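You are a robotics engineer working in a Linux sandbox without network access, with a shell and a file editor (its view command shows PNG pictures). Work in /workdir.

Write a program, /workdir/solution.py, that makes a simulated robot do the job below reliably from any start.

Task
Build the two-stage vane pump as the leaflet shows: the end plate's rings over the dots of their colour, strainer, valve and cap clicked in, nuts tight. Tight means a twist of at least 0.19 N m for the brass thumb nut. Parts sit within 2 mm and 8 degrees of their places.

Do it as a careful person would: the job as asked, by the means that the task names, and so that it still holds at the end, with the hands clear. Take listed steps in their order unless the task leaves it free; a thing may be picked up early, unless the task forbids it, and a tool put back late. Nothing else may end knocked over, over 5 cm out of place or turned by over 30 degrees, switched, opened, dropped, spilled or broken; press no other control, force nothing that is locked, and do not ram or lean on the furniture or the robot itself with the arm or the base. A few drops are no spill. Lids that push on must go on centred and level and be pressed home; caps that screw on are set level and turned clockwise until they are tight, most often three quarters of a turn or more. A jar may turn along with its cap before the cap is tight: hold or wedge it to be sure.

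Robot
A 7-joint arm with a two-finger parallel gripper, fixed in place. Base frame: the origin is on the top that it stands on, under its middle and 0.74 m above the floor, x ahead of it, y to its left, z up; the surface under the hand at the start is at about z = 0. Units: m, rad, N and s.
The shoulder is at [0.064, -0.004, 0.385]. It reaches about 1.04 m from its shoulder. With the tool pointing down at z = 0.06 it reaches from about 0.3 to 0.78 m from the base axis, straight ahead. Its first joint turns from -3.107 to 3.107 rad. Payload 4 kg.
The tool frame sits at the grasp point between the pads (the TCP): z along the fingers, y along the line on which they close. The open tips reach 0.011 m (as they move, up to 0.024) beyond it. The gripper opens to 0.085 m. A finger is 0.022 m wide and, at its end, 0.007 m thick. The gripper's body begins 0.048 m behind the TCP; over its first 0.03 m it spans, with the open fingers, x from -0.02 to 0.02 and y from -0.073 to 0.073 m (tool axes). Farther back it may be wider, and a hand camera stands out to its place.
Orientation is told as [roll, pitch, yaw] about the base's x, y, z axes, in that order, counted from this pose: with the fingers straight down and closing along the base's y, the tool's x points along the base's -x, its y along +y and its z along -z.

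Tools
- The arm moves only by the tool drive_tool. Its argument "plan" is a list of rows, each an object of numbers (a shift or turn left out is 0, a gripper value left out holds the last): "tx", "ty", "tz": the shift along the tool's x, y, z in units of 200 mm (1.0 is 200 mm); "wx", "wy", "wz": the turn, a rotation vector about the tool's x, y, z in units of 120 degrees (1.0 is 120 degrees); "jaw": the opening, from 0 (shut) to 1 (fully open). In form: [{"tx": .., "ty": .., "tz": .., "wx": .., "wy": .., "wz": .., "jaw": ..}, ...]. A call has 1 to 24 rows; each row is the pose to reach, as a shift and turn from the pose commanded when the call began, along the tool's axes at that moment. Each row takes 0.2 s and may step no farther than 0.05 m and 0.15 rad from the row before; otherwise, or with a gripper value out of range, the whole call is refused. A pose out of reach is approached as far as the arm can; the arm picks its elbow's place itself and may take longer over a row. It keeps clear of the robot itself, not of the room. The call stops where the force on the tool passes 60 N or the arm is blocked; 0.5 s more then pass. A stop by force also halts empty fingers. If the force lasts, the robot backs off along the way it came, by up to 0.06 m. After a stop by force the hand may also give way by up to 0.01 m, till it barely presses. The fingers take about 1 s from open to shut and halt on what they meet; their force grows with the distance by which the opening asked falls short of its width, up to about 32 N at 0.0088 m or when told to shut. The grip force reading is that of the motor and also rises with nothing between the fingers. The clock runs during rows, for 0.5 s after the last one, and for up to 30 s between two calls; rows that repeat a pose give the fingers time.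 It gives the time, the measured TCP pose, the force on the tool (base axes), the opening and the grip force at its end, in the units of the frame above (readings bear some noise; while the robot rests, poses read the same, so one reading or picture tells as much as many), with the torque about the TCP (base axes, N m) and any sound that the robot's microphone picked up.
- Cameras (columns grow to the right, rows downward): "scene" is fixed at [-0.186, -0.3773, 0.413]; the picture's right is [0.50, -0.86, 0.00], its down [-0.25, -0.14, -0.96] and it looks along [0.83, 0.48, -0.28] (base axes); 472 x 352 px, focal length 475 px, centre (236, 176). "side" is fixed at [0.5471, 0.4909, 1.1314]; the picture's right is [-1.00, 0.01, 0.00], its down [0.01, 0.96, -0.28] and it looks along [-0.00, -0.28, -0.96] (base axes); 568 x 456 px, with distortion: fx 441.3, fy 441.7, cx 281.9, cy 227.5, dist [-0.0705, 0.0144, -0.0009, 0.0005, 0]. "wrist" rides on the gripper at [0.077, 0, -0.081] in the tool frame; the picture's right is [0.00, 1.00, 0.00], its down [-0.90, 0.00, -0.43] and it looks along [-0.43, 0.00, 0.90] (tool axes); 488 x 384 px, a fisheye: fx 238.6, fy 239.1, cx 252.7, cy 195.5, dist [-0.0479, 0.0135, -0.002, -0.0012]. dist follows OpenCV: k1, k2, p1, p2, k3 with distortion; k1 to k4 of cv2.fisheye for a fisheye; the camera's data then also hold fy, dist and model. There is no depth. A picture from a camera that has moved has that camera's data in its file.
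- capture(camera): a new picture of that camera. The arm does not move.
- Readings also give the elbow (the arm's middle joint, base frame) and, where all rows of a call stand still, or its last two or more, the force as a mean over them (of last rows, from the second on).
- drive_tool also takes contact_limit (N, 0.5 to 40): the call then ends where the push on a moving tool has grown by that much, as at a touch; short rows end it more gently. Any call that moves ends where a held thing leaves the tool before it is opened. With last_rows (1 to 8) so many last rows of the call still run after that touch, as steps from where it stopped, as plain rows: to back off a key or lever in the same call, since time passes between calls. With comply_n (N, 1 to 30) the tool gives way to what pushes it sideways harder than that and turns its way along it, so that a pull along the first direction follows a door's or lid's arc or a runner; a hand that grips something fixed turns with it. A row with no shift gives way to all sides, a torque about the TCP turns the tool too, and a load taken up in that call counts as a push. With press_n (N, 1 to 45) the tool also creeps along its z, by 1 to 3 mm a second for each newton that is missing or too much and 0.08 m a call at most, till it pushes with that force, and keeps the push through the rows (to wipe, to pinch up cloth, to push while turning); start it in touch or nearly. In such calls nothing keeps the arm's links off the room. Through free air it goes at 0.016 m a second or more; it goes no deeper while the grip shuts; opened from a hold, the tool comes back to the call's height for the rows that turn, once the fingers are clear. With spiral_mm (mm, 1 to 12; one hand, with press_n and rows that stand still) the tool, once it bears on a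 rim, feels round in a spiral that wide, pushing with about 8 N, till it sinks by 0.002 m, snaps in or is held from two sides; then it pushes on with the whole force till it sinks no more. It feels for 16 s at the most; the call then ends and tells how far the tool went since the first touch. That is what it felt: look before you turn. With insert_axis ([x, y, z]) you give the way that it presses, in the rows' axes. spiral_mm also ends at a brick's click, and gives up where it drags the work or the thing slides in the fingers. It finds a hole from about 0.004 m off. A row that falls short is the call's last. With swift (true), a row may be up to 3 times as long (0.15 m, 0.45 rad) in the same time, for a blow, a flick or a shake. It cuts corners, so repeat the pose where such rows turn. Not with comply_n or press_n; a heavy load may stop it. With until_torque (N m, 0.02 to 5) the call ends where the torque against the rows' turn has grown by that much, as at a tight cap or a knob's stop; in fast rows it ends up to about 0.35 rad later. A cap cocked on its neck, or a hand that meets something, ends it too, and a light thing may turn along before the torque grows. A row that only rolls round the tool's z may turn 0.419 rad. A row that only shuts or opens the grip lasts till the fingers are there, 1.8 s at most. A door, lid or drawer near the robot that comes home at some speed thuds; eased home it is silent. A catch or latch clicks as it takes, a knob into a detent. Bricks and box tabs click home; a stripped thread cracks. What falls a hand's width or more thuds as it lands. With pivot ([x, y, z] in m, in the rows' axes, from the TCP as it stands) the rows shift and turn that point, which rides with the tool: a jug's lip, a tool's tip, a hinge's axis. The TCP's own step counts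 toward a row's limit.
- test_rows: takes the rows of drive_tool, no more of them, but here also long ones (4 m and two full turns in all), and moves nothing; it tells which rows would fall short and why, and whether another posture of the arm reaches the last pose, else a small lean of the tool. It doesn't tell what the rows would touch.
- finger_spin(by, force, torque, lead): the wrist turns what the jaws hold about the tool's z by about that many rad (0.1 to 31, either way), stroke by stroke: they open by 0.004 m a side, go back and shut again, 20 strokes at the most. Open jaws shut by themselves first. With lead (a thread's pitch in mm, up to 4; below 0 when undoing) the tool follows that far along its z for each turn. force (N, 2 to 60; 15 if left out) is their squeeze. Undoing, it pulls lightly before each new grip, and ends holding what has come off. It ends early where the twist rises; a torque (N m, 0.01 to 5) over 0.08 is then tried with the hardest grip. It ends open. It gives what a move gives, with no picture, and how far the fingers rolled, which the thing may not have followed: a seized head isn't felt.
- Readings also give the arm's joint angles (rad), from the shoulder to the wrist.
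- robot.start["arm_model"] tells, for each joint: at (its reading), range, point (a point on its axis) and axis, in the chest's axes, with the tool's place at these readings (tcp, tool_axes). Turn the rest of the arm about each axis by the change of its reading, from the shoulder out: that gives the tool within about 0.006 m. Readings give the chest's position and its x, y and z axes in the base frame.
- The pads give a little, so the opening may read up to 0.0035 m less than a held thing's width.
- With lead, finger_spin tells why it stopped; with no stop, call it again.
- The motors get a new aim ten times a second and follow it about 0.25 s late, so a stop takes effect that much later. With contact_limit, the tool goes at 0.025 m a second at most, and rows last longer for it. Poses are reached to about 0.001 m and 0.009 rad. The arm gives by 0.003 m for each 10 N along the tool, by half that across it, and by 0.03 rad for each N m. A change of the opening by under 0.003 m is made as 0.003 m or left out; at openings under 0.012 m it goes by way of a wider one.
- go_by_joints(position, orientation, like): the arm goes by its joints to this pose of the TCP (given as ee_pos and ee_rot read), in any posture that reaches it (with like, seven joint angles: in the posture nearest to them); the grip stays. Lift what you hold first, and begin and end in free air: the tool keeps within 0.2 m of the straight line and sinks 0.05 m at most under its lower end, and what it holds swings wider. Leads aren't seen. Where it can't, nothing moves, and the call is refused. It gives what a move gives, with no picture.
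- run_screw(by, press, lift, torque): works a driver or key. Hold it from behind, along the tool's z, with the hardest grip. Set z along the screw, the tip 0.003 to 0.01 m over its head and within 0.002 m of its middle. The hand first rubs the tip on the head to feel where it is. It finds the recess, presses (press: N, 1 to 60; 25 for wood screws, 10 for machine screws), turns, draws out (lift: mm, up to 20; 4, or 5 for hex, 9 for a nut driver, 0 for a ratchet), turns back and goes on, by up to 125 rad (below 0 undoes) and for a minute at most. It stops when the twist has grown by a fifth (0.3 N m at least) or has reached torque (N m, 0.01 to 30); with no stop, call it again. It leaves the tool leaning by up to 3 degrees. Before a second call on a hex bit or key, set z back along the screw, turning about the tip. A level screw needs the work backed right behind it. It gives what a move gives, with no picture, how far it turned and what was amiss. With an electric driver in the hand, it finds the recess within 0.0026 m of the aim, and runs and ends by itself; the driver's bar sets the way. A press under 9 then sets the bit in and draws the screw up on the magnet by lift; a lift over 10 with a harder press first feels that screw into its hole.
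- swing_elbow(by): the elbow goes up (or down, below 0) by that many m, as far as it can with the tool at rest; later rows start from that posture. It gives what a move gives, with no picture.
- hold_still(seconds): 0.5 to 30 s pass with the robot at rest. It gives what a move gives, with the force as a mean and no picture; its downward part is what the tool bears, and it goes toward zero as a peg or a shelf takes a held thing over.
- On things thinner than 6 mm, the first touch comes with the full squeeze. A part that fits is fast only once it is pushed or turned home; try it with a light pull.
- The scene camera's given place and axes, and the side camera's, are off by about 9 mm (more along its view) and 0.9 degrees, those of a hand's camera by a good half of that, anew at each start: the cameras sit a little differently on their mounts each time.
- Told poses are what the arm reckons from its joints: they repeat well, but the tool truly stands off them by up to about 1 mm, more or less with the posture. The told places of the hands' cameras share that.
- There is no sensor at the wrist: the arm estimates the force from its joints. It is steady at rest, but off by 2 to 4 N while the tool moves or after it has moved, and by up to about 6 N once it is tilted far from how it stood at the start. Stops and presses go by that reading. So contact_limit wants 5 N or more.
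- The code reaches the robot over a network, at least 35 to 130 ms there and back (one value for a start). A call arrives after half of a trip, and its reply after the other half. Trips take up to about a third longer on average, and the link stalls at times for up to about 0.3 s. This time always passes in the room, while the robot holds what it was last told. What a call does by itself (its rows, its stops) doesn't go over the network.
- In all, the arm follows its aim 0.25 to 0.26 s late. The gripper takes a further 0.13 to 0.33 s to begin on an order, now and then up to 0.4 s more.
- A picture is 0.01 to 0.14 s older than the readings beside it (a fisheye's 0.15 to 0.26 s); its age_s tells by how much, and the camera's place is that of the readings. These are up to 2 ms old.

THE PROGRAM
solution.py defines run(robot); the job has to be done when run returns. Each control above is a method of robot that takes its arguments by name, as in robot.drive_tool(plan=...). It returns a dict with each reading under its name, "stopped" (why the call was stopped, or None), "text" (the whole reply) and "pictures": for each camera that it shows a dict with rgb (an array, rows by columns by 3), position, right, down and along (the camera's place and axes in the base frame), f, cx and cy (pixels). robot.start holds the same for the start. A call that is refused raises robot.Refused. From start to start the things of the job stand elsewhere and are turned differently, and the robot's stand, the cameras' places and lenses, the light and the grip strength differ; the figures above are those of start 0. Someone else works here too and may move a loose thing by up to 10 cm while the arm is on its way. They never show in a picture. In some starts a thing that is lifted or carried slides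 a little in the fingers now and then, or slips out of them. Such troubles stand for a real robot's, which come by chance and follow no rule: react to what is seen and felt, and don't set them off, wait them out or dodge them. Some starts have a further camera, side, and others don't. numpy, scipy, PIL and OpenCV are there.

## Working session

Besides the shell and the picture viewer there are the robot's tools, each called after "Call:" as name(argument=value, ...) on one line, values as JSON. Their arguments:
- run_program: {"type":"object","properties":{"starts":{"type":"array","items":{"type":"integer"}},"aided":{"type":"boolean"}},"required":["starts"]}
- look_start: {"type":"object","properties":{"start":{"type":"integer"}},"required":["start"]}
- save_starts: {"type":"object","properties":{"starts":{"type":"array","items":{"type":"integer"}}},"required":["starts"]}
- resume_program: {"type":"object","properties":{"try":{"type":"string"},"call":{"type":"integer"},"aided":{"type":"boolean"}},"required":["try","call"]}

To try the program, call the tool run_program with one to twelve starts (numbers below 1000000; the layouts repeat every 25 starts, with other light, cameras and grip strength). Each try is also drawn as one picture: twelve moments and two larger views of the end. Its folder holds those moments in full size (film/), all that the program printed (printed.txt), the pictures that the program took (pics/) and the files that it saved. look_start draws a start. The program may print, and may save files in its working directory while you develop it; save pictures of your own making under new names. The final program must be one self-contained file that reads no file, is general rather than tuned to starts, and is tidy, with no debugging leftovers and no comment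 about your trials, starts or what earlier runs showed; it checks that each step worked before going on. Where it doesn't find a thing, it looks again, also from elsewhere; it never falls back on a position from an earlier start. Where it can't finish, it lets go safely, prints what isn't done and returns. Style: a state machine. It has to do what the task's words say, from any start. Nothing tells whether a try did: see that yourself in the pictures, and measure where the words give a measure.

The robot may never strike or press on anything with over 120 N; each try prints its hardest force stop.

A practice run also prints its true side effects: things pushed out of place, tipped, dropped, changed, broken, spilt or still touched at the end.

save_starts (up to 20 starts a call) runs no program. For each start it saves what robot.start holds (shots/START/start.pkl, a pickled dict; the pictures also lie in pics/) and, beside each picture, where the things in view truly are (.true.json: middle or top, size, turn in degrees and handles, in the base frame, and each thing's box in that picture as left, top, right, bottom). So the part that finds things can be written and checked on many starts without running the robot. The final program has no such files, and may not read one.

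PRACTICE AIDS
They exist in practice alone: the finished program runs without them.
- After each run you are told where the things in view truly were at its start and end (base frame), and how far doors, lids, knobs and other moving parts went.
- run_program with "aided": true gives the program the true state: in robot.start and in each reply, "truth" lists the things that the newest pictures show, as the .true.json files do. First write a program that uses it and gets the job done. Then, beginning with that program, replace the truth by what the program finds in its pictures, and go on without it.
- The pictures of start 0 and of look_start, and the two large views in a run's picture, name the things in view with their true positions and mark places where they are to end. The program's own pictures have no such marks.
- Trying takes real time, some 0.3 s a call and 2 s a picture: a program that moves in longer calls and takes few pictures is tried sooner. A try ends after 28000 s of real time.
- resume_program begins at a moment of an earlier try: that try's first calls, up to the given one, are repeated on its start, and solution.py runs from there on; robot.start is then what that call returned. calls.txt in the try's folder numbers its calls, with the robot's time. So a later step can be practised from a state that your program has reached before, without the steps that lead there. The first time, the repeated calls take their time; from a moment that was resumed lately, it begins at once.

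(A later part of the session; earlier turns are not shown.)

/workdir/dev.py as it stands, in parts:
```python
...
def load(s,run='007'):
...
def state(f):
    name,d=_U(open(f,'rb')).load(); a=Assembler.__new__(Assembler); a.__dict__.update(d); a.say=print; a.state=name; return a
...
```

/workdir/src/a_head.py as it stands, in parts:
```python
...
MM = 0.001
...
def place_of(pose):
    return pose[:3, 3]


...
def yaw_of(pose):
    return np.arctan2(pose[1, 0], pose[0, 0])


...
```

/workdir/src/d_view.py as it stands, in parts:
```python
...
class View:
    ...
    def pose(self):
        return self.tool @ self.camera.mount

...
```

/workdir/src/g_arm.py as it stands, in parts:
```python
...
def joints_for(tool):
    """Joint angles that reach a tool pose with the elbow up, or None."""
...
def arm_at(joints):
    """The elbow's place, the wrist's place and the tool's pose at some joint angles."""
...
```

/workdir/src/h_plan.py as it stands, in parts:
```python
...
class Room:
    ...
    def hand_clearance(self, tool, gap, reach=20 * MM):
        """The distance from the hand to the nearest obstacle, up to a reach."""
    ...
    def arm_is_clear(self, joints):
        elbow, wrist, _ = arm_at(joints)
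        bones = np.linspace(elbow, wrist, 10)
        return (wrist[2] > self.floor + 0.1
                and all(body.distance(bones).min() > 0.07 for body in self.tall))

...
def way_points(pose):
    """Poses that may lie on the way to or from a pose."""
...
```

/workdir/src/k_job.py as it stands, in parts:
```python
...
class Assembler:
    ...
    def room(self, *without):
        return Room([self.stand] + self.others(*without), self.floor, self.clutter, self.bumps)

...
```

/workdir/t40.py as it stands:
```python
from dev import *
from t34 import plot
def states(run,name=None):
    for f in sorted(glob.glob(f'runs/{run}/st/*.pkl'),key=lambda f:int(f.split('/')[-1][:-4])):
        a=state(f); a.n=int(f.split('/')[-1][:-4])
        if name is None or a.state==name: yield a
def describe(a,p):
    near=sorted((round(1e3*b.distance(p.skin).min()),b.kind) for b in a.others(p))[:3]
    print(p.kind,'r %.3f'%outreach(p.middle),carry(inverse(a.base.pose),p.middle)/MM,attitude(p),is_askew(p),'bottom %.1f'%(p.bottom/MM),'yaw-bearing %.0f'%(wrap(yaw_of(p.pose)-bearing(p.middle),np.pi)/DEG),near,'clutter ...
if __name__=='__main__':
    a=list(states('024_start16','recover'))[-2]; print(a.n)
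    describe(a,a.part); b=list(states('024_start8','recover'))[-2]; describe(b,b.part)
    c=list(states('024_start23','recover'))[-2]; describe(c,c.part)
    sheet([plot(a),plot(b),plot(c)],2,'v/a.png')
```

```bash
cd /workdir; export OMP_NUM_THREADS=1 OPENBLAS_NUM_THREADS=1; cat > t49.py <<'E'
from t40 import *
a=state(f'runs/033_start18/st/390.pkl'); arm=a.arm; room=a.room()
print(a.base.pose[:3,3],yaw_of(a.base.pose),a.leaflet.middle)
for p in list(way_points(arm.aim))[-3:]:
  for q in np.linspace(arm.joints,joints_for(p),9):
    e,w,t=arm_at(q); print(q,w,place_of(t),room.arm_is_clear(q),round(room.hand_clearance(t,arm.gap,0.06)/MM))
d=pickle.load(open('shots/0/start.pkl','rb'))
for j in d['arm_model']['joints']: print(j['range'])
E
python3 t49.py;  tail -45 runs/033_start22/log.txt | cut -c1-200
```

```text
[ 0.49  0.13 -0.  ] -2.3554811948240566 [ 0.65 -0.12  0.13]
[-0.7   1.16  0.15  1.18  2.8  -1.84 -0.13] [ 0.5  -0.42  0.34] [ 0.37 -0.19  0.18] True 60
[-0.68  1.06  0.13  1.25  2.45 -1.49 -0.12] [ 0.5  -0.41  0.38] [ 0.52 -0.18  0.17] True -3
[-0.66  0.96  0.11  1.32  2.1  -1.13 -0.1 ] [ 0.5  -0.38  0.42] [ 0.65 -0.22  0.21] True -13
[-0.64  0.86  0.09  1.4   1.75 -0.77 -0.08] [ 0.49 -0.36  0.46] [ 0.73 -0.3   0.28] True 30
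[-0.63  0.77  0.07  1.47  1.4  -0.42 -0.07] [ 0.48 -0.33  0.5 ] [ 0.74 -0.39  0.33] True 60
[-0.61  0.67  0.06  1.54  1.05 -0.06 -0.05] [ 0.47 -0.31  0.53] [ 0.68 -0.45  0.35] True 60
[-0.59  0.57  0.04  1.61  0.7   0.3  -0.03] [ 0.46 -0.28  0.56] [ 0.58 -0.45  0.33] True 60
[-0.57  0.47  0.02  1.68  0.35  0.65 -0.02] [ 0.44 -0.25  0.59] [ 0.49 -0.37  0.3 ] True 36
[-0.56  0.37  0.    1.76  0.    1.01  0.  ] [ 0.42 -0.22  0.61] [ 0.42 -0.22  0.3 ] True 60
[-0.7   1.16  0.15  1.18  2.8  -1.84 -0.13] [ 0.5  -0.42  0.34] [ 0.37 -0.19  0.18] True 60
[-0.68  1.03  0.13  1.29  2.45 -1.5  -0.12] [ 0.49 -0.4   0.39] [ 0.5  -0.17  0.18] True 11
[-0.66  0.9   0.11  1.41  2.1  -1.16 -0.1 ] [ 0.48 -0.37  0.44] [ 0.63 -0.2   0.23] True -9
[-0.64  0.77  0.09  1.53  1.75 -0.81 -0.08] [ 0.46 -0.34  0.48] [ 0.7  -0.27  0.29] True 0
[-0.63  0.64  0.07  1.64  1.4  -0.47 -0.07] [ 0.44 -0.31  0.52] [ 0.7  -0.35  0.35] True 60
[-0.61  0.51  0.06  1.76  1.05 -0.12 -0.05] [ 0.42 -0.27  0.55] [ 0.63 -0.4   0.37] True 60
[-0.59  0.38  0.04  1.88  0.7   0.22 -0.03] [ 0.39 -0.23  0.58] [ 0.52 -0.39  0.35] True 59
[-0.57  0.25  0.02  1.99  0.35  0.57 -0.02] [ 0.35 -0.2   0.6 ] [ 0.41 -0.3   0.31] True 60
[-0.56  0.12  0.    2.11  0.    0.91  0.  ] [ 0.31 -0.16  0.61] [ 0.31 -0.16  0.3 ] True 60
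[-0.7   1.16  0.15  1.18  2.8  -1.84 -0.13] [ 0.5  -0.42  0.34] [ 0.37 -0.19  0.18] True 60
[-0.68  1.07  0.13  1.29  2.45 -1.55 -0.12] [ 0.49 -0.4   0.36] [ 0.49 -0.16  0.17] True 15
[-0.66  0.99  0.11  1.41  2.1  -1.25 -0.1 ] [ 0.48 -0.37  0.39] [ 0.61 -0.17  0.19] True -10
[-0.64  0.9   0.09  1.53  1.75 -0.95 -0.08] [ 0.47 -0.34  0.41] [ 0.69 -0.22  0.22] True -11
[-0.63  0.82  0.07  1.64  1.4  -0.65 -0.07] [ 0.45 -0.31  0.43] [ 0.7  -0.29  0.25] True -2
[-0.61  0.74  0.06  1.76  1.05 -0.35 -0.05] [ 0.44 -0.28  0.45] [ 0.66 -0.35  0.24] True -4
[-0.59  0.65  0.04  1.88  0.7  -0.05 -0.03] [ 0.42 -0.25  0.46] [ 0.57 -0.36  0.22] True -6
[-0.57  0.57  0.02  1.99  0.35  0.25 -0.02] [ 0.39 -0.22  0.48] [ 0.46 -0.3   0.19] True 24
[-0.56  0.48  0.    2.11  0.    0.55  0.  ] [ 0.37 -0.19  0.49] [ 0.37 -0.19  0.18] True 60
   [553 933s] surveyed 13 missing [] ['spacer 0.39 standing']
choose [553 933s real 1021 cpu 168] spacer
approach [553 933s real 1023 cpu 169] spacer
   [553 933s] plan spacer hold [ 0.    0.   25.99] up [-0.  0. -1.] True 0.022
   [557 956s] shown 1.00
   [557 956s] hover spacer sup 0.65 n 100 merit 0.08 [ 0.2 -0.2 -0. ] [-0.  0. -0.] true[1.  0.3 0.3] tilt 0
   [557 956s] TROUBLE the spacer isn't where it was 
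recover [557 956s real 1029 cpu 170] spacer
survey [560 961s real 1031 cpu 170] spacer
   [600 1019s] surveyed 13 missing [] []
choose [600 1019s real 1088 cpu 186] spacer
approach [600 1019s real 1089 cpu 188] spacer
   [600 1019s] plan spacer hold [ 0.    0.   25.99] up [-0.  0. -1.] True 0.022
   [604 1042s] shown 1.00
   [604 1042s] hover spacer sup 0.67 n 100 merit 0.11 [-0.1 -0.3  0. ] [-0.  0. -0.] true[ 1.  -0.   0.3] tilt 0
   [604 1042s] TROUBLE the spacer isn't where it was 
recover [604 1042s real 1096 cpu 188] spacer
survey [607 1046s real 1098 cpu 188] spacer
   [646 1102s] surveyed 13 missing [] []
choose [646 1102s real 1140 cpu 204] spacer
approach [646 1102s real 1142 cpu 205] spacer
   [646 1102s] plan spacer hold [ 0.    0.   25.99] up [-0.  0. -1.] True 0.022
   [650 1123s] shown 1.00
   [650 1123s] hover spacer sup 0.65 n 100 merit 0.09 [ 0.2  0.1 -0. ] [ 0. -0.  0.] true[0.9 0.5 0.3] tilt 0
   [650 1123s] TROUBLE the spacer isn't where it was 
recover [650 1123s real 1146 cpu 206] spacer
survey [653 1128s real 1147 cpu 206] spacer
   [694 1192s] surveyed 13 missing [] []
choose [694 1192s real 1194 cpu 222] spacer
approach [694 1192s real 1195 cpu 224] spacer
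   [694 1192s] plan spacer hold [-0.01  0.   25.99] up [ 0. -0. -1.] True 0.022
   [698 1213s] shown 1.00
   [698 1213s] hover spacer sup 0.73 n 100 merit 0.08 [-0.2 -0.7  0. ] [ 0. -0.  0.] true[ 1.1 -0.2  0.3] tilt 0
   [698 1213s] TROUBLE the spacer isn't where it was 
recover [698 1213s real 1201 cpu 224] spacer
survey [701 1218s real 1202 cpu 224] spacer
   [740 1273s] surveyed 13 missing [] []
choose [740 1273s real 1245 cpu 239] spacer
approach [740 1273s real 1246 cpu 240] spacer
   [740 1273s] plan spacer hold [-0.01  0.   25.99] up [ 0. -0. -1.] True 0.022
   [744 1294s] shown 1.00
   [744 1294s] hover spacer sup 0.67 n 100 merit 0.13 [-0.  -0.3 -0. ] [ 0. -0.  0.] true[1.  0.  0.3] tilt 0
   [744 1294s] TROUBLE the spacer isn't where it was 
recover [744 1294s real 1251 cpu 241] spacer
retreat [747 1299s real 1252 cpu 241] spacerTraceback (most recent call last):
  File "/workdir/t49.py", line 8, in <module>
    for j in d['arm_model']['joints']: print(j['range'])
             ~~~~~~~~~~~~~~^^^^^^^^^^
KeyError: 'joints'
```

```bash
cd /workdir; cat src/e_find.py
```

```text
# ---------------------------------------------------------------------------------------------
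# Finding things
# ---------------------------------------------------------------------------------------------

BENCH_HALF = (0.62, 0.36)   # things are looked for so far along and across the base
TALLEST_CLUTTER = 0.125


def edge_field(image, floor):
    """Edge directions as (cos, sin) of twice their angle, scaled to one where they are strong."""
    image = image.reshape(*image.shape[:2], -1)
    along, across = (cv2.Sobel(image, -1, *order, scale=1 / 8).reshape(image.shape)
                     for order in ((1, 0), (0, 1)))
    edges = np.dstack([np.sum(along ** 2 - across ** 2, 2), np.sum(2 * along * across, 2)])
    return edges / (np.linalg.norm(edges, axis=2, keepdims=True) + floor ** 2)


class Mosaic:
    """Several views laid over each other on level planes, in a frame that stands on the bench."""

    def __init__(self, views, frame, half, cell, screens=()):
        self.views, self.frame, self.cell, self.screens = views, frame, cell, screens
        self.low = -np.array(half)
        self.grid = plan_grid(self.low, half, cell).astype(np.float32)
        self.layers = {}

    def cell_of(self, points):
        return (points[..., :2] - self.low) / self.cell - 0.5

    def window(self, place, reach):
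        centre = carry(inverse(self.frame), place)
        low, high = (np.maximum(self.cell_of(centre + side), 0).astype(int) for side in (-reach, reach))
        return slice(low[1], high[1]), slice(low[0], high[0])

    def screened(self, eye, height):
        """The cells of a plane that the screens hide from an eye."""
        mask = np.zeros(self.grid.shape[:2], np.uint8)
        for body in self.screens:
            for block in body.shape.solids:
                points = carry(inverse(self.frame) @ body.pose, block.hull)
                points = points[(points[:, 2] > height + 2 * MM) & (points[:, 2] < eye[2] - 20 * MM)]
                if len(points):
                    points = eye + (points - eye) * (height - eye[2]) / (points[:, 2:] - eye[2])
                    cv2.fillConvexPoly(mask, cv2.convexHull(self.cell_of(points).astype(np.int32)), 1)
        return cv2.dilate(mask, np.ones((3, 3))) > 0

    def sightings(self, height):
        """For each view: its window in the grid, the pixels of those cells and their weights."""
        for view in self.views:
            eye = carry(inverse(self.frame), view.eye)
            window = self.window(view.eye, 1.3 * eye[2])
            cells = self.grid[window]
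            if min(cells.shape[:2]) < 3:
                continue
            points = np.dstack([cells, np.full_like(cells[..., 0], height)])
            pixels = view.camera.project(carry((inverse(view.pose) @ self.frame).astype("f4"), points))
            weight = (eye[2] / np.linalg.norm(points - eye.astype("f4"), axis=2)) ** 5
            weight *= sample(view.usable, pixels) > 0.99
            yield view, window, pixels, weight * ~self.screened(eye, height)[window]

    def layer(self, height):
        """The edge field and the paints on the plane at about a height; zero where none sees it."""
        level = round(height / (2 * self.cell))
        if level not in self.layers:
            sums = np.zeros((*self.grid.shape[:2], 3 + len(PAINTS)), np.float32)
            for view, window, pixels, weight in self.sightings(2 * self.cell * level):
                edges = edge_field(sample(view.tones, pixels), 0.03)
                values = np.dstack([edges, sample(view.paints, pixels), np.ones_like(weight)])
                sums[window] += weight[..., None] * values
            sums /= sums[..., -1:] + 0.02
            self.layers[level] = [packed(sums[..., k], np.int8) for k in range(2 + len(PAINTS))]
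        return self.layers[level]

    def matches(self, kind, pose, count):
        """The likeliest bodies of a kind that lie as at a pose, but shifted and turned.

        Each comes with a score for the outline and paint of a level cut near its top.
        """
        body = Body(kind, pose)
        height = cut_height(body)
        *edges, strange, paint = (unpacked(self.layer(height)[k]) for k in (0, 1, 2, 2 + paint_index(kind)))
        planes = (*edges, (2 * paint + strange) / 3 if kind in PAINT_OF else paint)
        best, turns = np.zeros((2, *paint.shape), np.float32)
        for angle in search_angles(body, 2 * self.cell):
            kernels = cut_kernels(Body(kind, turn(z=angle) @ pose), height - 0.5 * MM, self.cell)
            score = sum(cv2.filter2D(plane, -1, kernel, borderType=cv2.BORDER_CONSTANT)
                        for plane, kernel in zip(planes, kernels))
            turns[score > best] = angle
            best = np.maximum(best, score)
        peaks = np.argwhere((best == ndimage.maximum_filter(best, 7)) & (best > 0.15))
        peaks = sorted(map(tuple, peaks), key=lambda cell: -best[cell])[:count]
        spots = [level_pose(*self.grid[cell], 0, turns[cell]) for cell in peaks]
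        return [(best[cell], Body(kind, self.frame @ spot @ pose)) for cell, spot in zip(peaks, spots)]

    def strange_cells(self):
        """The cells of the bench's top that look like something else from most sides."""
        strange, seen = np.zeros((2, *self.grid.shape[:2]), np.float32)
        for view, window, pixels, weight in self.sightings(4 * MM):
            strange[window] += (weight > 0) * (sample(view.paints, pixels)[..., 0] > 0.5)
            seen[window] += weight > 0
        return (seen > 1) & (strange > 0.7 * seen)


def is_unexplained(points, known):
    """Which points stand over no known body's footprint."""
    footprints = cKDTree(np.vstack([body.skin[:, :2] for body in known]))
    return footprints.query(points[..., :2])[0] > 10 * MM


def find_clutter(views, base, known):
    """Points round the things that have no model: the wider one is, the taller it is taken to be."""
    mosaic = Mosaic(views, base.pose, BENCH_HALF, 3 * MM, known)
    cells = carry(base.pose, np.pad(mosaic.grid, ((0, 0), (0, 0), (0, 1))))
    solid = ndimage.binary_opening(mosaic.strange_cells() & is_unexplained(cells, known))
    groups, count = ndimage.label(ndimage.binary_dilation(solid, iterations=8))
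    solid = ndimage.binary_erosion(ndimage.binary_dilation(solid, iterations=4), iterations=3)
    points = [np.zeros((0, 3))]
    for patch in (solid & (groups == group + 1) for group in range(count)):
        height = min(TALLEST_CLUTTER, 2.5 * mosaic.cell * np.sqrt(patch.sum()))
        rim = cells[::2, ::2][(patch & ~ndimage.binary_erosion(patch, iterations=2))[::2, ::2]]
        points += [rim + rise * UP for rise in np.arange(4 * MM, height, 10 * MM)]
        points.append(cells[::4, ::4][patch[::4, ::4]] + height * UP)
    return np.vstack(points)


def paint_index(kind):
    return PAINTS.index(PAINT_OF.get(kind, "grey"))


def cut_height(body):
    """The height at which a body's outline looks most alike from all sides."""
    if body.kind in ROUND and attitude(body) == LYING:
        return body.middle[2]
    points = body.skin
    reach = np.linalg.norm((points - body.middle)[:, :2], axis=1)
    return 38 * MM if body.kind == "base" else points[reach > 0.98 * reach.max(), 2].max()


def search_angles(body, step):
    """The turns at which a body's outline differs by about a step."""
    if body.kind in ROUND and attitude(body) != LYING and not repeat_angle(body.kind):
        return [0.0]
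    period = 2 * np.pi if body.kind in ONE_WAY_UP and attitude(body) == LYING else np.pi
    return period * spread(period * body.shape.span, step, least=8)


def cut_kernels(body, height, cell):
    """Weights for the edge field and the paint round a body whose middle is over the origin."""
    reach = (np.ceil(body.shape.span / cell) + 4.5) * cell
    cells = plan_grid((-reach, -reach), (reach, reach), cell)
    outside = body.distance(np.dstack([cells, np.full_like(cells[..., 0], height)]))
    inside = (outside < 0).astype(np.float32)
    ring = cv2.dilate(inside, np.ones((7, 7))) - cv2.dilate(inside, np.ones((3, 3)))
    slope = edge_field(cv2.GaussianBlur(inside, (0, 0), 0.7), 0.25)
    slope /= 2 * np.linalg.norm(slope, axis=2).sum()
    return slope[..., 0], slope[..., 1], (inside / inside.sum() - ring / ring.sum()) / 2


def rest_poses(kind, height):
    """The poses in which a thing can rest at a height, with its middle over the origin."""
    poses = [np.eye(4)]
    if kind in ONE_WAY_UP & ROUND:
        poses.append(turn(x=np.pi))
    if kind in ROUND or kind in VANES:
        poses.append(turn(y=np.pi / 2))
    if kind in VANES or "stator" in kind:
        poses.append(turn(x=np.pi / 2))
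    return [resting(kind, pose, height * UP) for pose in poses]


def best_views(body, views, others, count):
    """The views that show most of a body, and largest."""
    points = body.skin[body.skin[:, 2] > body.middle[2] - 1 * MM]
    points = points[::1 + len(points) // 30]
    views = sorted(views, key=lambda view: np.linalg.norm(view.eye - body.middle))[:2 * count]
    merits = [view.sees(points, others).mean() / np.linalg.norm(view.eye - body.middle) ** 2
              for view in views]
    return [views[k] for k in np.argsort(merits)[::-1][:count] if merits[k] > 0.2 * max(merits)]


def paint_share(body, points, paint, views, others=()):
    """How much of what the views show of some points on a body has a paint."""
    shares = [np.zeros(1)]
    for view in views:
        hidden = body.shape.hides(points, carry(inverse(body.pose), view.eye))
        shown = carry(body.pose, points[~hidden])
        shown = shown[view.sees(shown, others)]
        if len(shown):
            shares.append(sample(view.paints, view.project(shown)[None])[0, :, PAINTS.index(paint)])
    return np.concatenate(shares).mean()


def red_side(body, points, views, others=()):
    """The side (1 or -1, along x) on which marks at mirrored points are red; 0 if it is unclear."""
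    near, far = (paint_share(body, points * [side, 1, 1], "red", views, others) for side in (1, -1))
    return int(np.sign(near - far)) if abs(near - far) > 0.1 else 0


def likeness(body, views, others):
    """How well a body's silhouette covers the patch of its paint in the views, from 0 to 1."""
    hits = total = 1e-3
    for view in views:
        distance = np.linalg.norm(view.eye - body.middle)
        reach = 1.15 * view.camera.focal * (body.shape.span + 8 * MM) / distance
        pixels = view.project(body.middle) + plan_grid(-reach, reach, reach[0] / 18).reshape(-1, 2)
        behind = view.at_height(pixels, -1 * MM)
        ways = (behind - view.eye) / np.linalg.norm(behind - view.eye, axis=1, keepdims=True)
        inside, rim, near = (body.hides(behind, view.eye, margin * MM) for margin in (-0.5, 1.5, 7))
        near[near] = view.sees(view.eye + distance * ways[near])
        total += 0.5 * np.sum(near & inside)
        near[near] = view.sees(view.eye + distance * ways[near], others)
        backed = near.copy()
        backed[near] = ~view.sees(behind[near], others)
        paints = sample(view.paints, pixels[None])[0]
        strange, own = paints[:, 0], paints[:, paint_index(body.kind)]
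        if body.kind in PAINT_OF:
            hit, spill = np.where(backed, own, (own + strange) / 2), np.where(backed, own, strange)
        else:
            hit, spill = np.where(backed, 0.6 * own, own), np.where(backed, 0, strange)
        hits += hit[near & inside].sum()
        total += 0.5 * np.sum(near & inside) + spill[near & ~rim].sum()
    return hits / (total + 10)


def neighbours(body, bodies, reach):
    return [other for other in bodies if other is not body
            and np.linalg.norm(other.middle - body.middle) < other.shape.span + body.shape.span + reach]


def overlap(first, second):
    """How deep two bodies reach into each other."""
    return -min(first.distance(second.skin).min(), second.distance(first.skin).min())


def locate_base(views, screens):
    """The body that is most like the pump's base in some views, and its fit."""
    centre = np.mean([view.eye for view in views], axis=0)
    mosaic = Mosaic(views, shift(*centre[:2]), (0.6, 0.6), 3 * MM, screens)
    found = [(0.0, None)]
    for _, match in mosaic.matches("base", np.eye(4), 3):
        for angle in (0, np.pi):
            base = Body("base", match.pose @ turn(z=angle))
            fit = refine(base, views, screens, doubt=(8, 8, 4, 1, 1, 5), rounds=(WIDE, WIDE, NARROW))
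            face = base.shape.skin[np.abs(base.shape.skin[:, 2] - 30 * MM) < 9 * MM]
            found.append((fit.support * paint_share(base, face, "teal", views, screens), base))
    return max(found, key=lambda f: f[0])


def locate_leaflet(views, base, screens):
    """The leaning leaflet that stands beside the base, and the support of its fit."""
    along = np.linspace(-0.2, 0.2, 9)
    paper = [(x, 0, z) for x in along for z in (0.012, 0.04, 0.1)]
    sides = [(x, 0, z) for x in (-0.22, 0.22) for z in (0.02, 0.04, 0.06)]
    lean = turn(x=-LEAFLET_LEAN)
    points = np.vstack([carry(lean, np.array(paper + sides)), [(x, -0.008, 0) for x in along]])
    weights = np.repeat([1 / len(paper), -0.5 / len(sides), -0.5 / len(along)], [len(paper), len(sides), len(along)])
    spots = raised(plan_grid((-0.2, 0.08), (0.2, 0.4), 8 * MM).reshape(-1, 2), 0.0)
    found = []
    for side, angle in itertools.product((0, np.pi), np.arange(-15, 16, 2.5) * DEG):
        frame = base.pose @ turn(z=side + angle)
        values = np.zeros((2, len(spots), len(points)))
        for view in views:
            pixels = view.project(carry(frame, spots[:, None] + points))
            shown = view.camera.shows(pixels) * sample(view.usable, pixels)
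            values += shown * sample(view.paints, pixels)[..., 0], shown
        score = (values[0] + 0.05) / (values[1] + 0.1) @ weights
        found.append((score.max(), frame @ shift(*spots[score.argmax()]) @ lean))
    leaflet = Body("leaflet", max(found, key=lambda f: f[0])[1])
    fit = refine(leaflet, views, screens, doubt=(10, 10, 0, 0, 0, 3), rounds=(WIDE, WIDE, NARROW))
    return fit.support, leaflet


SLABS = ("tall stator", "short stator", "middle plate", "end plate")
FIXTURES = ("valve holder", "vane holder", "plate rest")
SMALL_PARTS = (*sorted(ROUND), *sorted(VANES))
SHELVES = {"base": 7.2 * MM, "vane holder": 8 * MM, "valve holder": 8 * MM, "plate rest": 12 * MM}


def sort_of(kind):
    return kind and kind.split()[-1]


def is_double(first, second):
    """Whether two bodies are the same thing, found twice."""
    return sort_of(first.kind) == sort_of(second.kind) and any(
        np.mean(one.distance(other.skin) < 1 * MM) > 0.45
        for one, other in ((first, second), (second, first)))


class Finder:
    """Finds the loose things in a set of views, the large ones first.

    A part that has gone astray is also looked for on top of the other things.
    """

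    def __init__(self, views, base, fixed, astray=None):
        self.views, self.fixed, self.astray = views, fixed, astray
        self.floor = base.pose[2, 3]
        self.coarse, self.fine = (Mosaic(views, base.pose, BENCH_HALF, cell, fixed)
                                  for cell in (3 * MM, 1.5 * MM))
        self.found, self.hints, self.close_ups = [], (), {}

    def find(self, kinds, hints=()):
        """The best bodies for a list of kinds that don't overlap.

        A hint that still fits well saves the search, and one that fits a little stands in if the
        search finds nothing; but not so for the sort of part that has gone astray.
        """
        missing, self.hints = list(kinds), hints
        for tier in (SLABS, FIXTURES, SMALL_PARTS):
            judged = self.judged(Body(hint.kind, hint.pose) for hint in hints if hint.kind in tier)
            trusted = [pair for pair in judged if sort_of(pair[1].kind) != sort_of(self.astray)]
            self.accept(trusted, missing, 0.45)
            judged += self.judged(body for kind in tier if kind in missing for body in self.guesses(kind))
            self.accept(judged, missing, 0.24)
            self.accept(trusted + [pair for pair in judged if pair[1].kind == "plate rest"], missing, 0.12)
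        return self.found

    def judged(self, bodies):
        return [(self.judge(body), body) for body in bodies]

    def credit(self, body):
        """How likely a body is in itself: things stay near where they were, and large ones lie flat."""
        near = any(hint.kind == body.kind and np.linalg.norm(hint.middle - body.middle) < 0.15
                   for hint in self.hints)
        return (1.0 if near else 0.7) * (0.7 if body.kind in SLABS and attitude(body) == LYING else 1.0)

    def accept(self, judged, missing, least):
        for merit, body in sorted(judged, key=lambda pair: -pair[0] * self.credit(pair[1])):
            if body.kind in missing and merit > least and body not in self.found and not self.collides(body):
                if merit < 0.45 and body.kind in SMALL_PARTS:
                    merit, body = max([(merit, body), *self.variants(body)], key=lambda pair: pair[0])
                body.merit = merit  # dev
                missing.remove(body.kind)
                self.found.append(body)

    def places(self, kind):
        """Where a kind of thing may rest: a mosaic, a height and how many guesses that is worth."""
        if kind not in SMALL_PARTS:
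            yield self.coarse, 0.0, 10
            if kind.endswith("plate") or kind == self.astray:
                yield self.coarse, SHELVES["plate rest"], 10
            return
        yield self.fine, 0.0, 10
        for body in self.fixed + self.found:
            heights = {SHELVES[body.kind]} if body.kind in SHELVES else set()
            if kind == self.astray and body.kind in ("base", *SLABS, *FIXTURES):
                heights.add(38 * MM if body.kind == "base" else body.skin[:, 2].max() - self.floor)
            if heights and body not in self.close_ups:
                frame = shift(*body.middle[:2], self.floor)
                half = (body.shape.radius + 20 * MM,) * 2
                self.close_ups[body] = Mosaic(self.views, frame, half, 1.5 * MM, self.fixed)
            yield from ((self.close_ups[body], height, 4) for height in heights)

    def guesses(self, kind):
        """Rough poses for a kind of thing."""
        guesses = []
        for mosaic, height, count in self.places(kind):
            matches = [match for pose in rest_poses(kind, height)
                       for match in mosaic.matches(kind, pose, 25)]
            bodies = (body for _, body in sorted(matches, key=lambda match: -match[0])
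                      if not self.collides(body, 4 * MM) and self.is_borne(body, 5 * MM))
            guesses += itertools.islice(bodies, count)
        if kind == "plate rest":
            guesses += [Body(kind, plate.pose @ shift(0, side * 45 * MM, self.floor - plate.bottom))
                        for plate in self.found if plate.bottom > 6 * MM for side in (-1, 1)]
        return guesses

    def variants(self, body):
        """A body in its other ways to rest at the same spot, each with its merit."""
        for pose in rest_poses(body.kind, body.bottom):
            for angle in search_angles(Body(body.kind, pose), 8 * MM):
                other = Body(body.kind, level_pose(*body.middle[:2], 0, angle) @ pose)
                merit = self.judge(other)
                if not self.collides(other):
                    yield merit, other

    def around(self, body, reach=0.0):
        return neighbours(body, self.fixed + self.found, reach)

    def collides(self, body, depth=3 * MM):
        return any(overlap(body, other) > depth or is_double(body, other)
                   for other in self.around(body))

    def touches(self, body, within):
        return any(overlap(body, other) > -within for other in self.around(body))

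    def is_borne(self, body, within):
        return body.bottom < self.floor + 2 * MM or body.kind in SLABS or self.touches(body, within)

    def judge(self, body):
        """Fits a body to the views and tells how well its edges and its paint agree with them."""
        others = self.around(body, 80 * MM)
        views = best_views(body, self.views, others, 4)
        loose = body.bottom > self.floor + 2 * MM
        rounds = ((4, 3, 2.5), NARROW)
        fit = refine(body, views, others, (3, 3, 2 * loose, 0, 0, 8), rounds)
        if body.kind == "end plate":
            side = red_side(body, RING_POINTS, views, others)
            body.pose = body.pose @ turn(z=np.pi * (side < 0)) if side else flipped(body.kind, body.pose)
            fit = refine(body, views, others, (1, 1, loose, 0, 0, 2), (NARROW,))
        if body.kind == self.astray or (body.kind in SMALL_PARTS and self.touches(body, 1 * MM)):
            tilted = Body(body.kind, body.pose)
            better = refine(tilted, views, others, (2, 2, 2, 8, 8, 8), (WIDE, *rounds))
            if is_askew(tilted) and better.support > fit.support + 0.06:
                body.pose, fit = tilted.pose, better
        return fit.support * likeness(body, views, others) * self.is_borne(body, 2.5 * MM)
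```

```bash
cd /workdir; cat src/c_models.py; cat kv.py; export OMP_NUM_THREADS=1; python3 kv.py 033_start22 'hover_spacer' 40 5
```

```text
# ---------------------------------------------------------------------------------------------
# The things of the job
# ---------------------------------------------------------------------------------------------

STUD_X, PORT_X, SHAFT_Y, VANE_X = 46, 26, -2.6, 14.7
LEAFLET_LEAN = 29.6 * DEG


def slab(height, *more):
    """A layer of the pump's stack, with its two stud holes."""
    return Shape(Block(116, 53.8, 0, height, corner=12),
                 *(disc(7.2, -1, height + 1, x, kind=HOLE) for x in (-STUD_X, STUD_X)),
                 *more, step=2.5)


def stator(height):
    return slab(height, disc(42.6, -1, height + 1, kind=HOLE))


def rotor(height):
    return Shape(disc(35.6, 0, height), Block(8.6, 11.6, -1, height + 1, kind=HOLE),
                 *(Block(12, 5.6, -1, height + 1, x, kind=HOLE) for x in (-15.1, 15.1)))


def plug(stem, length, head, height, bevel):
    return Shape(disc(stem, 0, length), disc(head, length, height - bevel),
                 disc(head - 2 * bevel, height - bevel, height, kind=BEVEL), step=1.2)


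SHAPES = {
    "base": Shape(Block(170.4, 90.4, 0, 7.2), Block(115.7, 53.3, 7.2, 38, corner=12),
                  Block(8, 11, 38, 95, 0, SHAFT_Y), Block(5, 8, 95, 97.7, 0, SHAFT_Y, 0, BEVEL),
                  *(disc(5.6, 38, 132, x) for x in (-STUD_X, STUD_X)), step=3),
    "valve holder": Shape(Block(124, 40, 0, 12, corner=4), disc(21.8, -1, 13, 40, kind=HOLE),
                          disc(9, -1, 13, 0, kind=HOLE), disc(12.6, -1, 13, -40, kind=HOLE),
                          step=2.5),
    "vane holder": Shape(Block(124, 39.6, 0, 8), Block(124, 23.8, 8, 14),
                         *(Block(11.2, 6.2, 8, 15, x, kind=HOLE) for x in (-45, -15, 15, 45)),
                         step=2.5),
    "plate rest": Shape(*(Block(8, 160, 0, 12, x) for x in (-34, 34)), Block(60, 12, 0, 6),
                        step=2.5),
    "leaflet": Shape(Block(420, 3, 5, 303), step=8),
    "robot stand": Shape(Block(212, 348, 60, 100, 15, 42), disc(220, 0, 60), disc(100, 100, 450, 60),
                         disc(80, 100, 700, -55, 165), step=50),
    "tall rotor": rotor(29.4),
    "short rotor": rotor(17.4),
    "tall stator": stator(30),
    "short stator": stator(18),
    "tall vane": Shape(Block(10, 4.9, 0, 29), step=1.2),
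    "short vane": Shape(Block(10, 4.9, 0, 17), step=1.2),
    "middle plate": slab(8, disc(21.8, -1, 9, kind=HOLE)),
    "end plate": slab(10, disc(21.8, -1, 11, kind=HOLE), disc(12.7, -1, 11, -PORT_X, kind=HOLE),
                      disc(9.1, -1, 11, PORT_X, kind=HOLE),
                      *(disc(20.5, 10, 10, x, kind=PAINT) for x in (-PORT_X, PORT_X))),
    "cap": plug(20.6, 5, 26.8, 18, 1.2),
    "valve": plug(7.7, 8, 16.8, 22, 3.3),
    "strainer": plug(11.4, 8, 16.8, 22, 0.8),
    "spacer": Shape(disc(14, 0, 16), disc(7, -1, 17, kind=HOLE), step=1.2),
    "nut": Shape(disc(14, 0, 3), disc(24.6, 3, 14), disc(6.3, -1, 15, kind=HOLE)),
}

ROUND = {"tall rotor", "short rotor", "cap", "valve", "strainer", "spacer", "nut"}
PLUGS = {"cap", "valve", "strainer"}
VANES = {"tall vane", "short vane"}
ONE_WAY_UP = PLUGS | {"end plate", "nut"}
PAINT_OF = {"base": "teal", "end plate": "teal", "tall vane": "brown", "short vane": "brown",
            "valve": "red", "strainer": "blue", "nut": "brass"}
GRIP_BAND = {"cap": (5, 16.8), "valve": (8, 18.7), "strainer": (8, 21.2), "nut": (3, 14)}

RING_POINTS = np.array([(PORT_X + 8.3 * np.cos(a), 8.3 * np.sin(a), 10.1) for a in range(19)]) * MM
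DOT_POINTS = np.array(list(itertools.product(range(30, 41, 2), (-26.8, 26.8), range(17, 28, 2)))) * MM


def repeat_angle(kind):
    """The turn about its axis after which a part looks the same; zero for any turn."""
    if kind == "end plate":
        return 2 * np.pi
    return 0.0 if kind in ROUND and "rotor" not in kind else np.pi


@dataclass(eq=False)
class Body:
    """A shape at a pose."""
    kind: str
    pose: np.ndarray
    shape: Shape = None

    def __post_init__(self):
        self.shape = self.shape or SHAPES[self.kind]

    @property
    def middle(self):
        return carry(self.pose, self.shape.middle)

    @property
    def skin(self):
        return carry(self.pose, self.shape.skin)

    @property
    def bottom(self):
        return self.skin[:, 2].min()

    def distance(self, points):
        return self.shape.distance(carry(inverse(self.pose), points))

    def hides(self, points, eye, margin=-0.02 * MM):
        back = inverse(self.pose)
        return self.shape.hides(carry(back, points), carry(back, eye), margin)


STANDING, LYING, INVERTED = "standing", "lying", "inverted"


def attitude(part):
    if abs(part.pose[2, 2]) < 0.7:
        return LYING
    return INVERTED if part.kind in ONE_WAY_UP and part.pose[2, 2] < 0 else STANDING


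def is_askew(part):
    upright = np.abs(part.pose[2, :3])
    if part.kind in ROUND:
        upright = np.array([np.hypot(*upright[:2]), upright[2]])
    return upright.max() < np.cos(4 * DEG)


def resting(kind, pose, spot):
    """The pose, turned like the one given, of a part whose middle is over a spot that it rests on."""
    body = Body(kind, pose)
    return shift(*spot[:2] - body.middle[:2], spot[2] - body.bottom) @ pose


def flipped(kind, pose):
    return pose @ shift(z=SHAPES[kind].height) @ turn(x=np.pi)


# ---------------------------------------------------------------------------------------------
# The hand (in the tool frame)
# ---------------------------------------------------------------------------------------------

FULL_GAP, PAD_HALF_WIDTH = 85 * MM, 11 * MM
HAND_BODY = Shape(disc(76, -310, -96), Block(28, 76, -96, -62), Block(26, 46, -62, -46),
                  Block(22, 38, -114, -78, -41), Block(40, 36, -114, -73, 80),
                  Block(30, 12, -122, -98, 50), Block(46, 92, -158, -135, 55), step=50)
FINGER = Shape(Block(22, 7, -37.5, 0, 0, 3.5), Block(21, 13, -40, -6, 0, 6.5),
               Block(28, 18, -52, -37.5, 0, 9), Block(20, 32, -50, -37, 0, 16), step=50)
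INNER_LINK = Shape(Block(39, 12, -5, 63), step=50)
OUTER_LINK = Shape(Block(30, 13, -6, 54), step=50)


def tip_reach(gap):
    """How far the fingertips stand beyond the tool point at an opening."""
    return np.sqrt((57.5 * MM) ** 2 - (gap / 2 - 5.7 * MM) ** 2) - 33 * MM


@lru_cache(maxsize=None)
def hand_bodies(gap):
    """The hand's pieces at an opening: its body, then three for each finger."""
    def link(shape, start, end):
        return shape, shift(0, *start) @ turn(x=-np.arctan2(end[0] - start[0], end[1] - start[1]))

    tip = tip_reach(gap)
    swing = np.arccos((gap / 2 - 5.7 * MM) / (57.5 * MM)) - np.arctan2(44, 37)
    crank = np.array([30.6, -83.5]) * MM + 31.8 * MM * heading(swing - 0.13)
    pieces = [(FINGER, shift(0, gap / 2, tip)),
              link(INNER_LINK, (13.2 * MM, -77.5 * MM), (gap / 2 + 7.5 * MM, tip - 44.5 * MM)),
              link(OUTER_LINK, crank, (gap / 2 + 25.5 * MM, tip - 45 * MM))]
    return [Body("hand", np.eye(4), HAND_BODY)] + [
        Body("hand", side @ pose, shape)
        for side in (np.eye(4), turn(z=np.pi)) for shape, pose in pieces]

# usage: kv.py run pattern [crop] [scale] -> v/kv.png : kept views with the fitted model
from dev import *
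import re
if __name__=='__main__':
    crop=int(sys.argv[3]) if len(sys.argv)>3 else 50; sc=float(sys.argv[4]) if len(sys.argv)>4 else 3
    ims=[]
    for f in sorted(glob.glob(f'runs/{sys.argv[1]}/k/*.pkl')):
        if not re.search(sys.argv[2],f): continue
        v,p,o,e=kept(f)
        c=(v.project(p.middle)*sc).astype(int); h=int(crop*sc)
        im=cv2.resize((255*unpacked(v.image)[...,::-1]**0.6).astype(np.uint8),None,fx=sc,fy=sc,interpolation=cv2.INTER_CUBIC)
        P,_=v.edge_points(p,o if 'hand' not in f else ())
        if len(P):
            for u,w in (v.project(carry(p.pose,P))+0.5)*sc-0.5: cv2.circle(im,(int(round(u)),int(round(w))),0,(255,0,255),-1)
        im=np.pad(im,((h,h),(h,h),(0,0))); c=np.clip(c,0,np.array(im.shape[1::-1])-2*h); im=im[c[1]:c[1]+2*h,c[0]:c[0]+2*h].copy()
        cv2.putText(im,f.split('/')[-1][:-4],(3,12),0,0.4,(0,255,255)); ims.append(im)
    n=min(len(ims),max(1,1300//ims[0].shape[1]))
    while len(ims)%n: ims.append(ims[0]*0)
    cv2.imwrite('v/kv.png',np.vstack([np.hstack(ims[i:i+n]) for i in range(0,len(ims),n)]))
```

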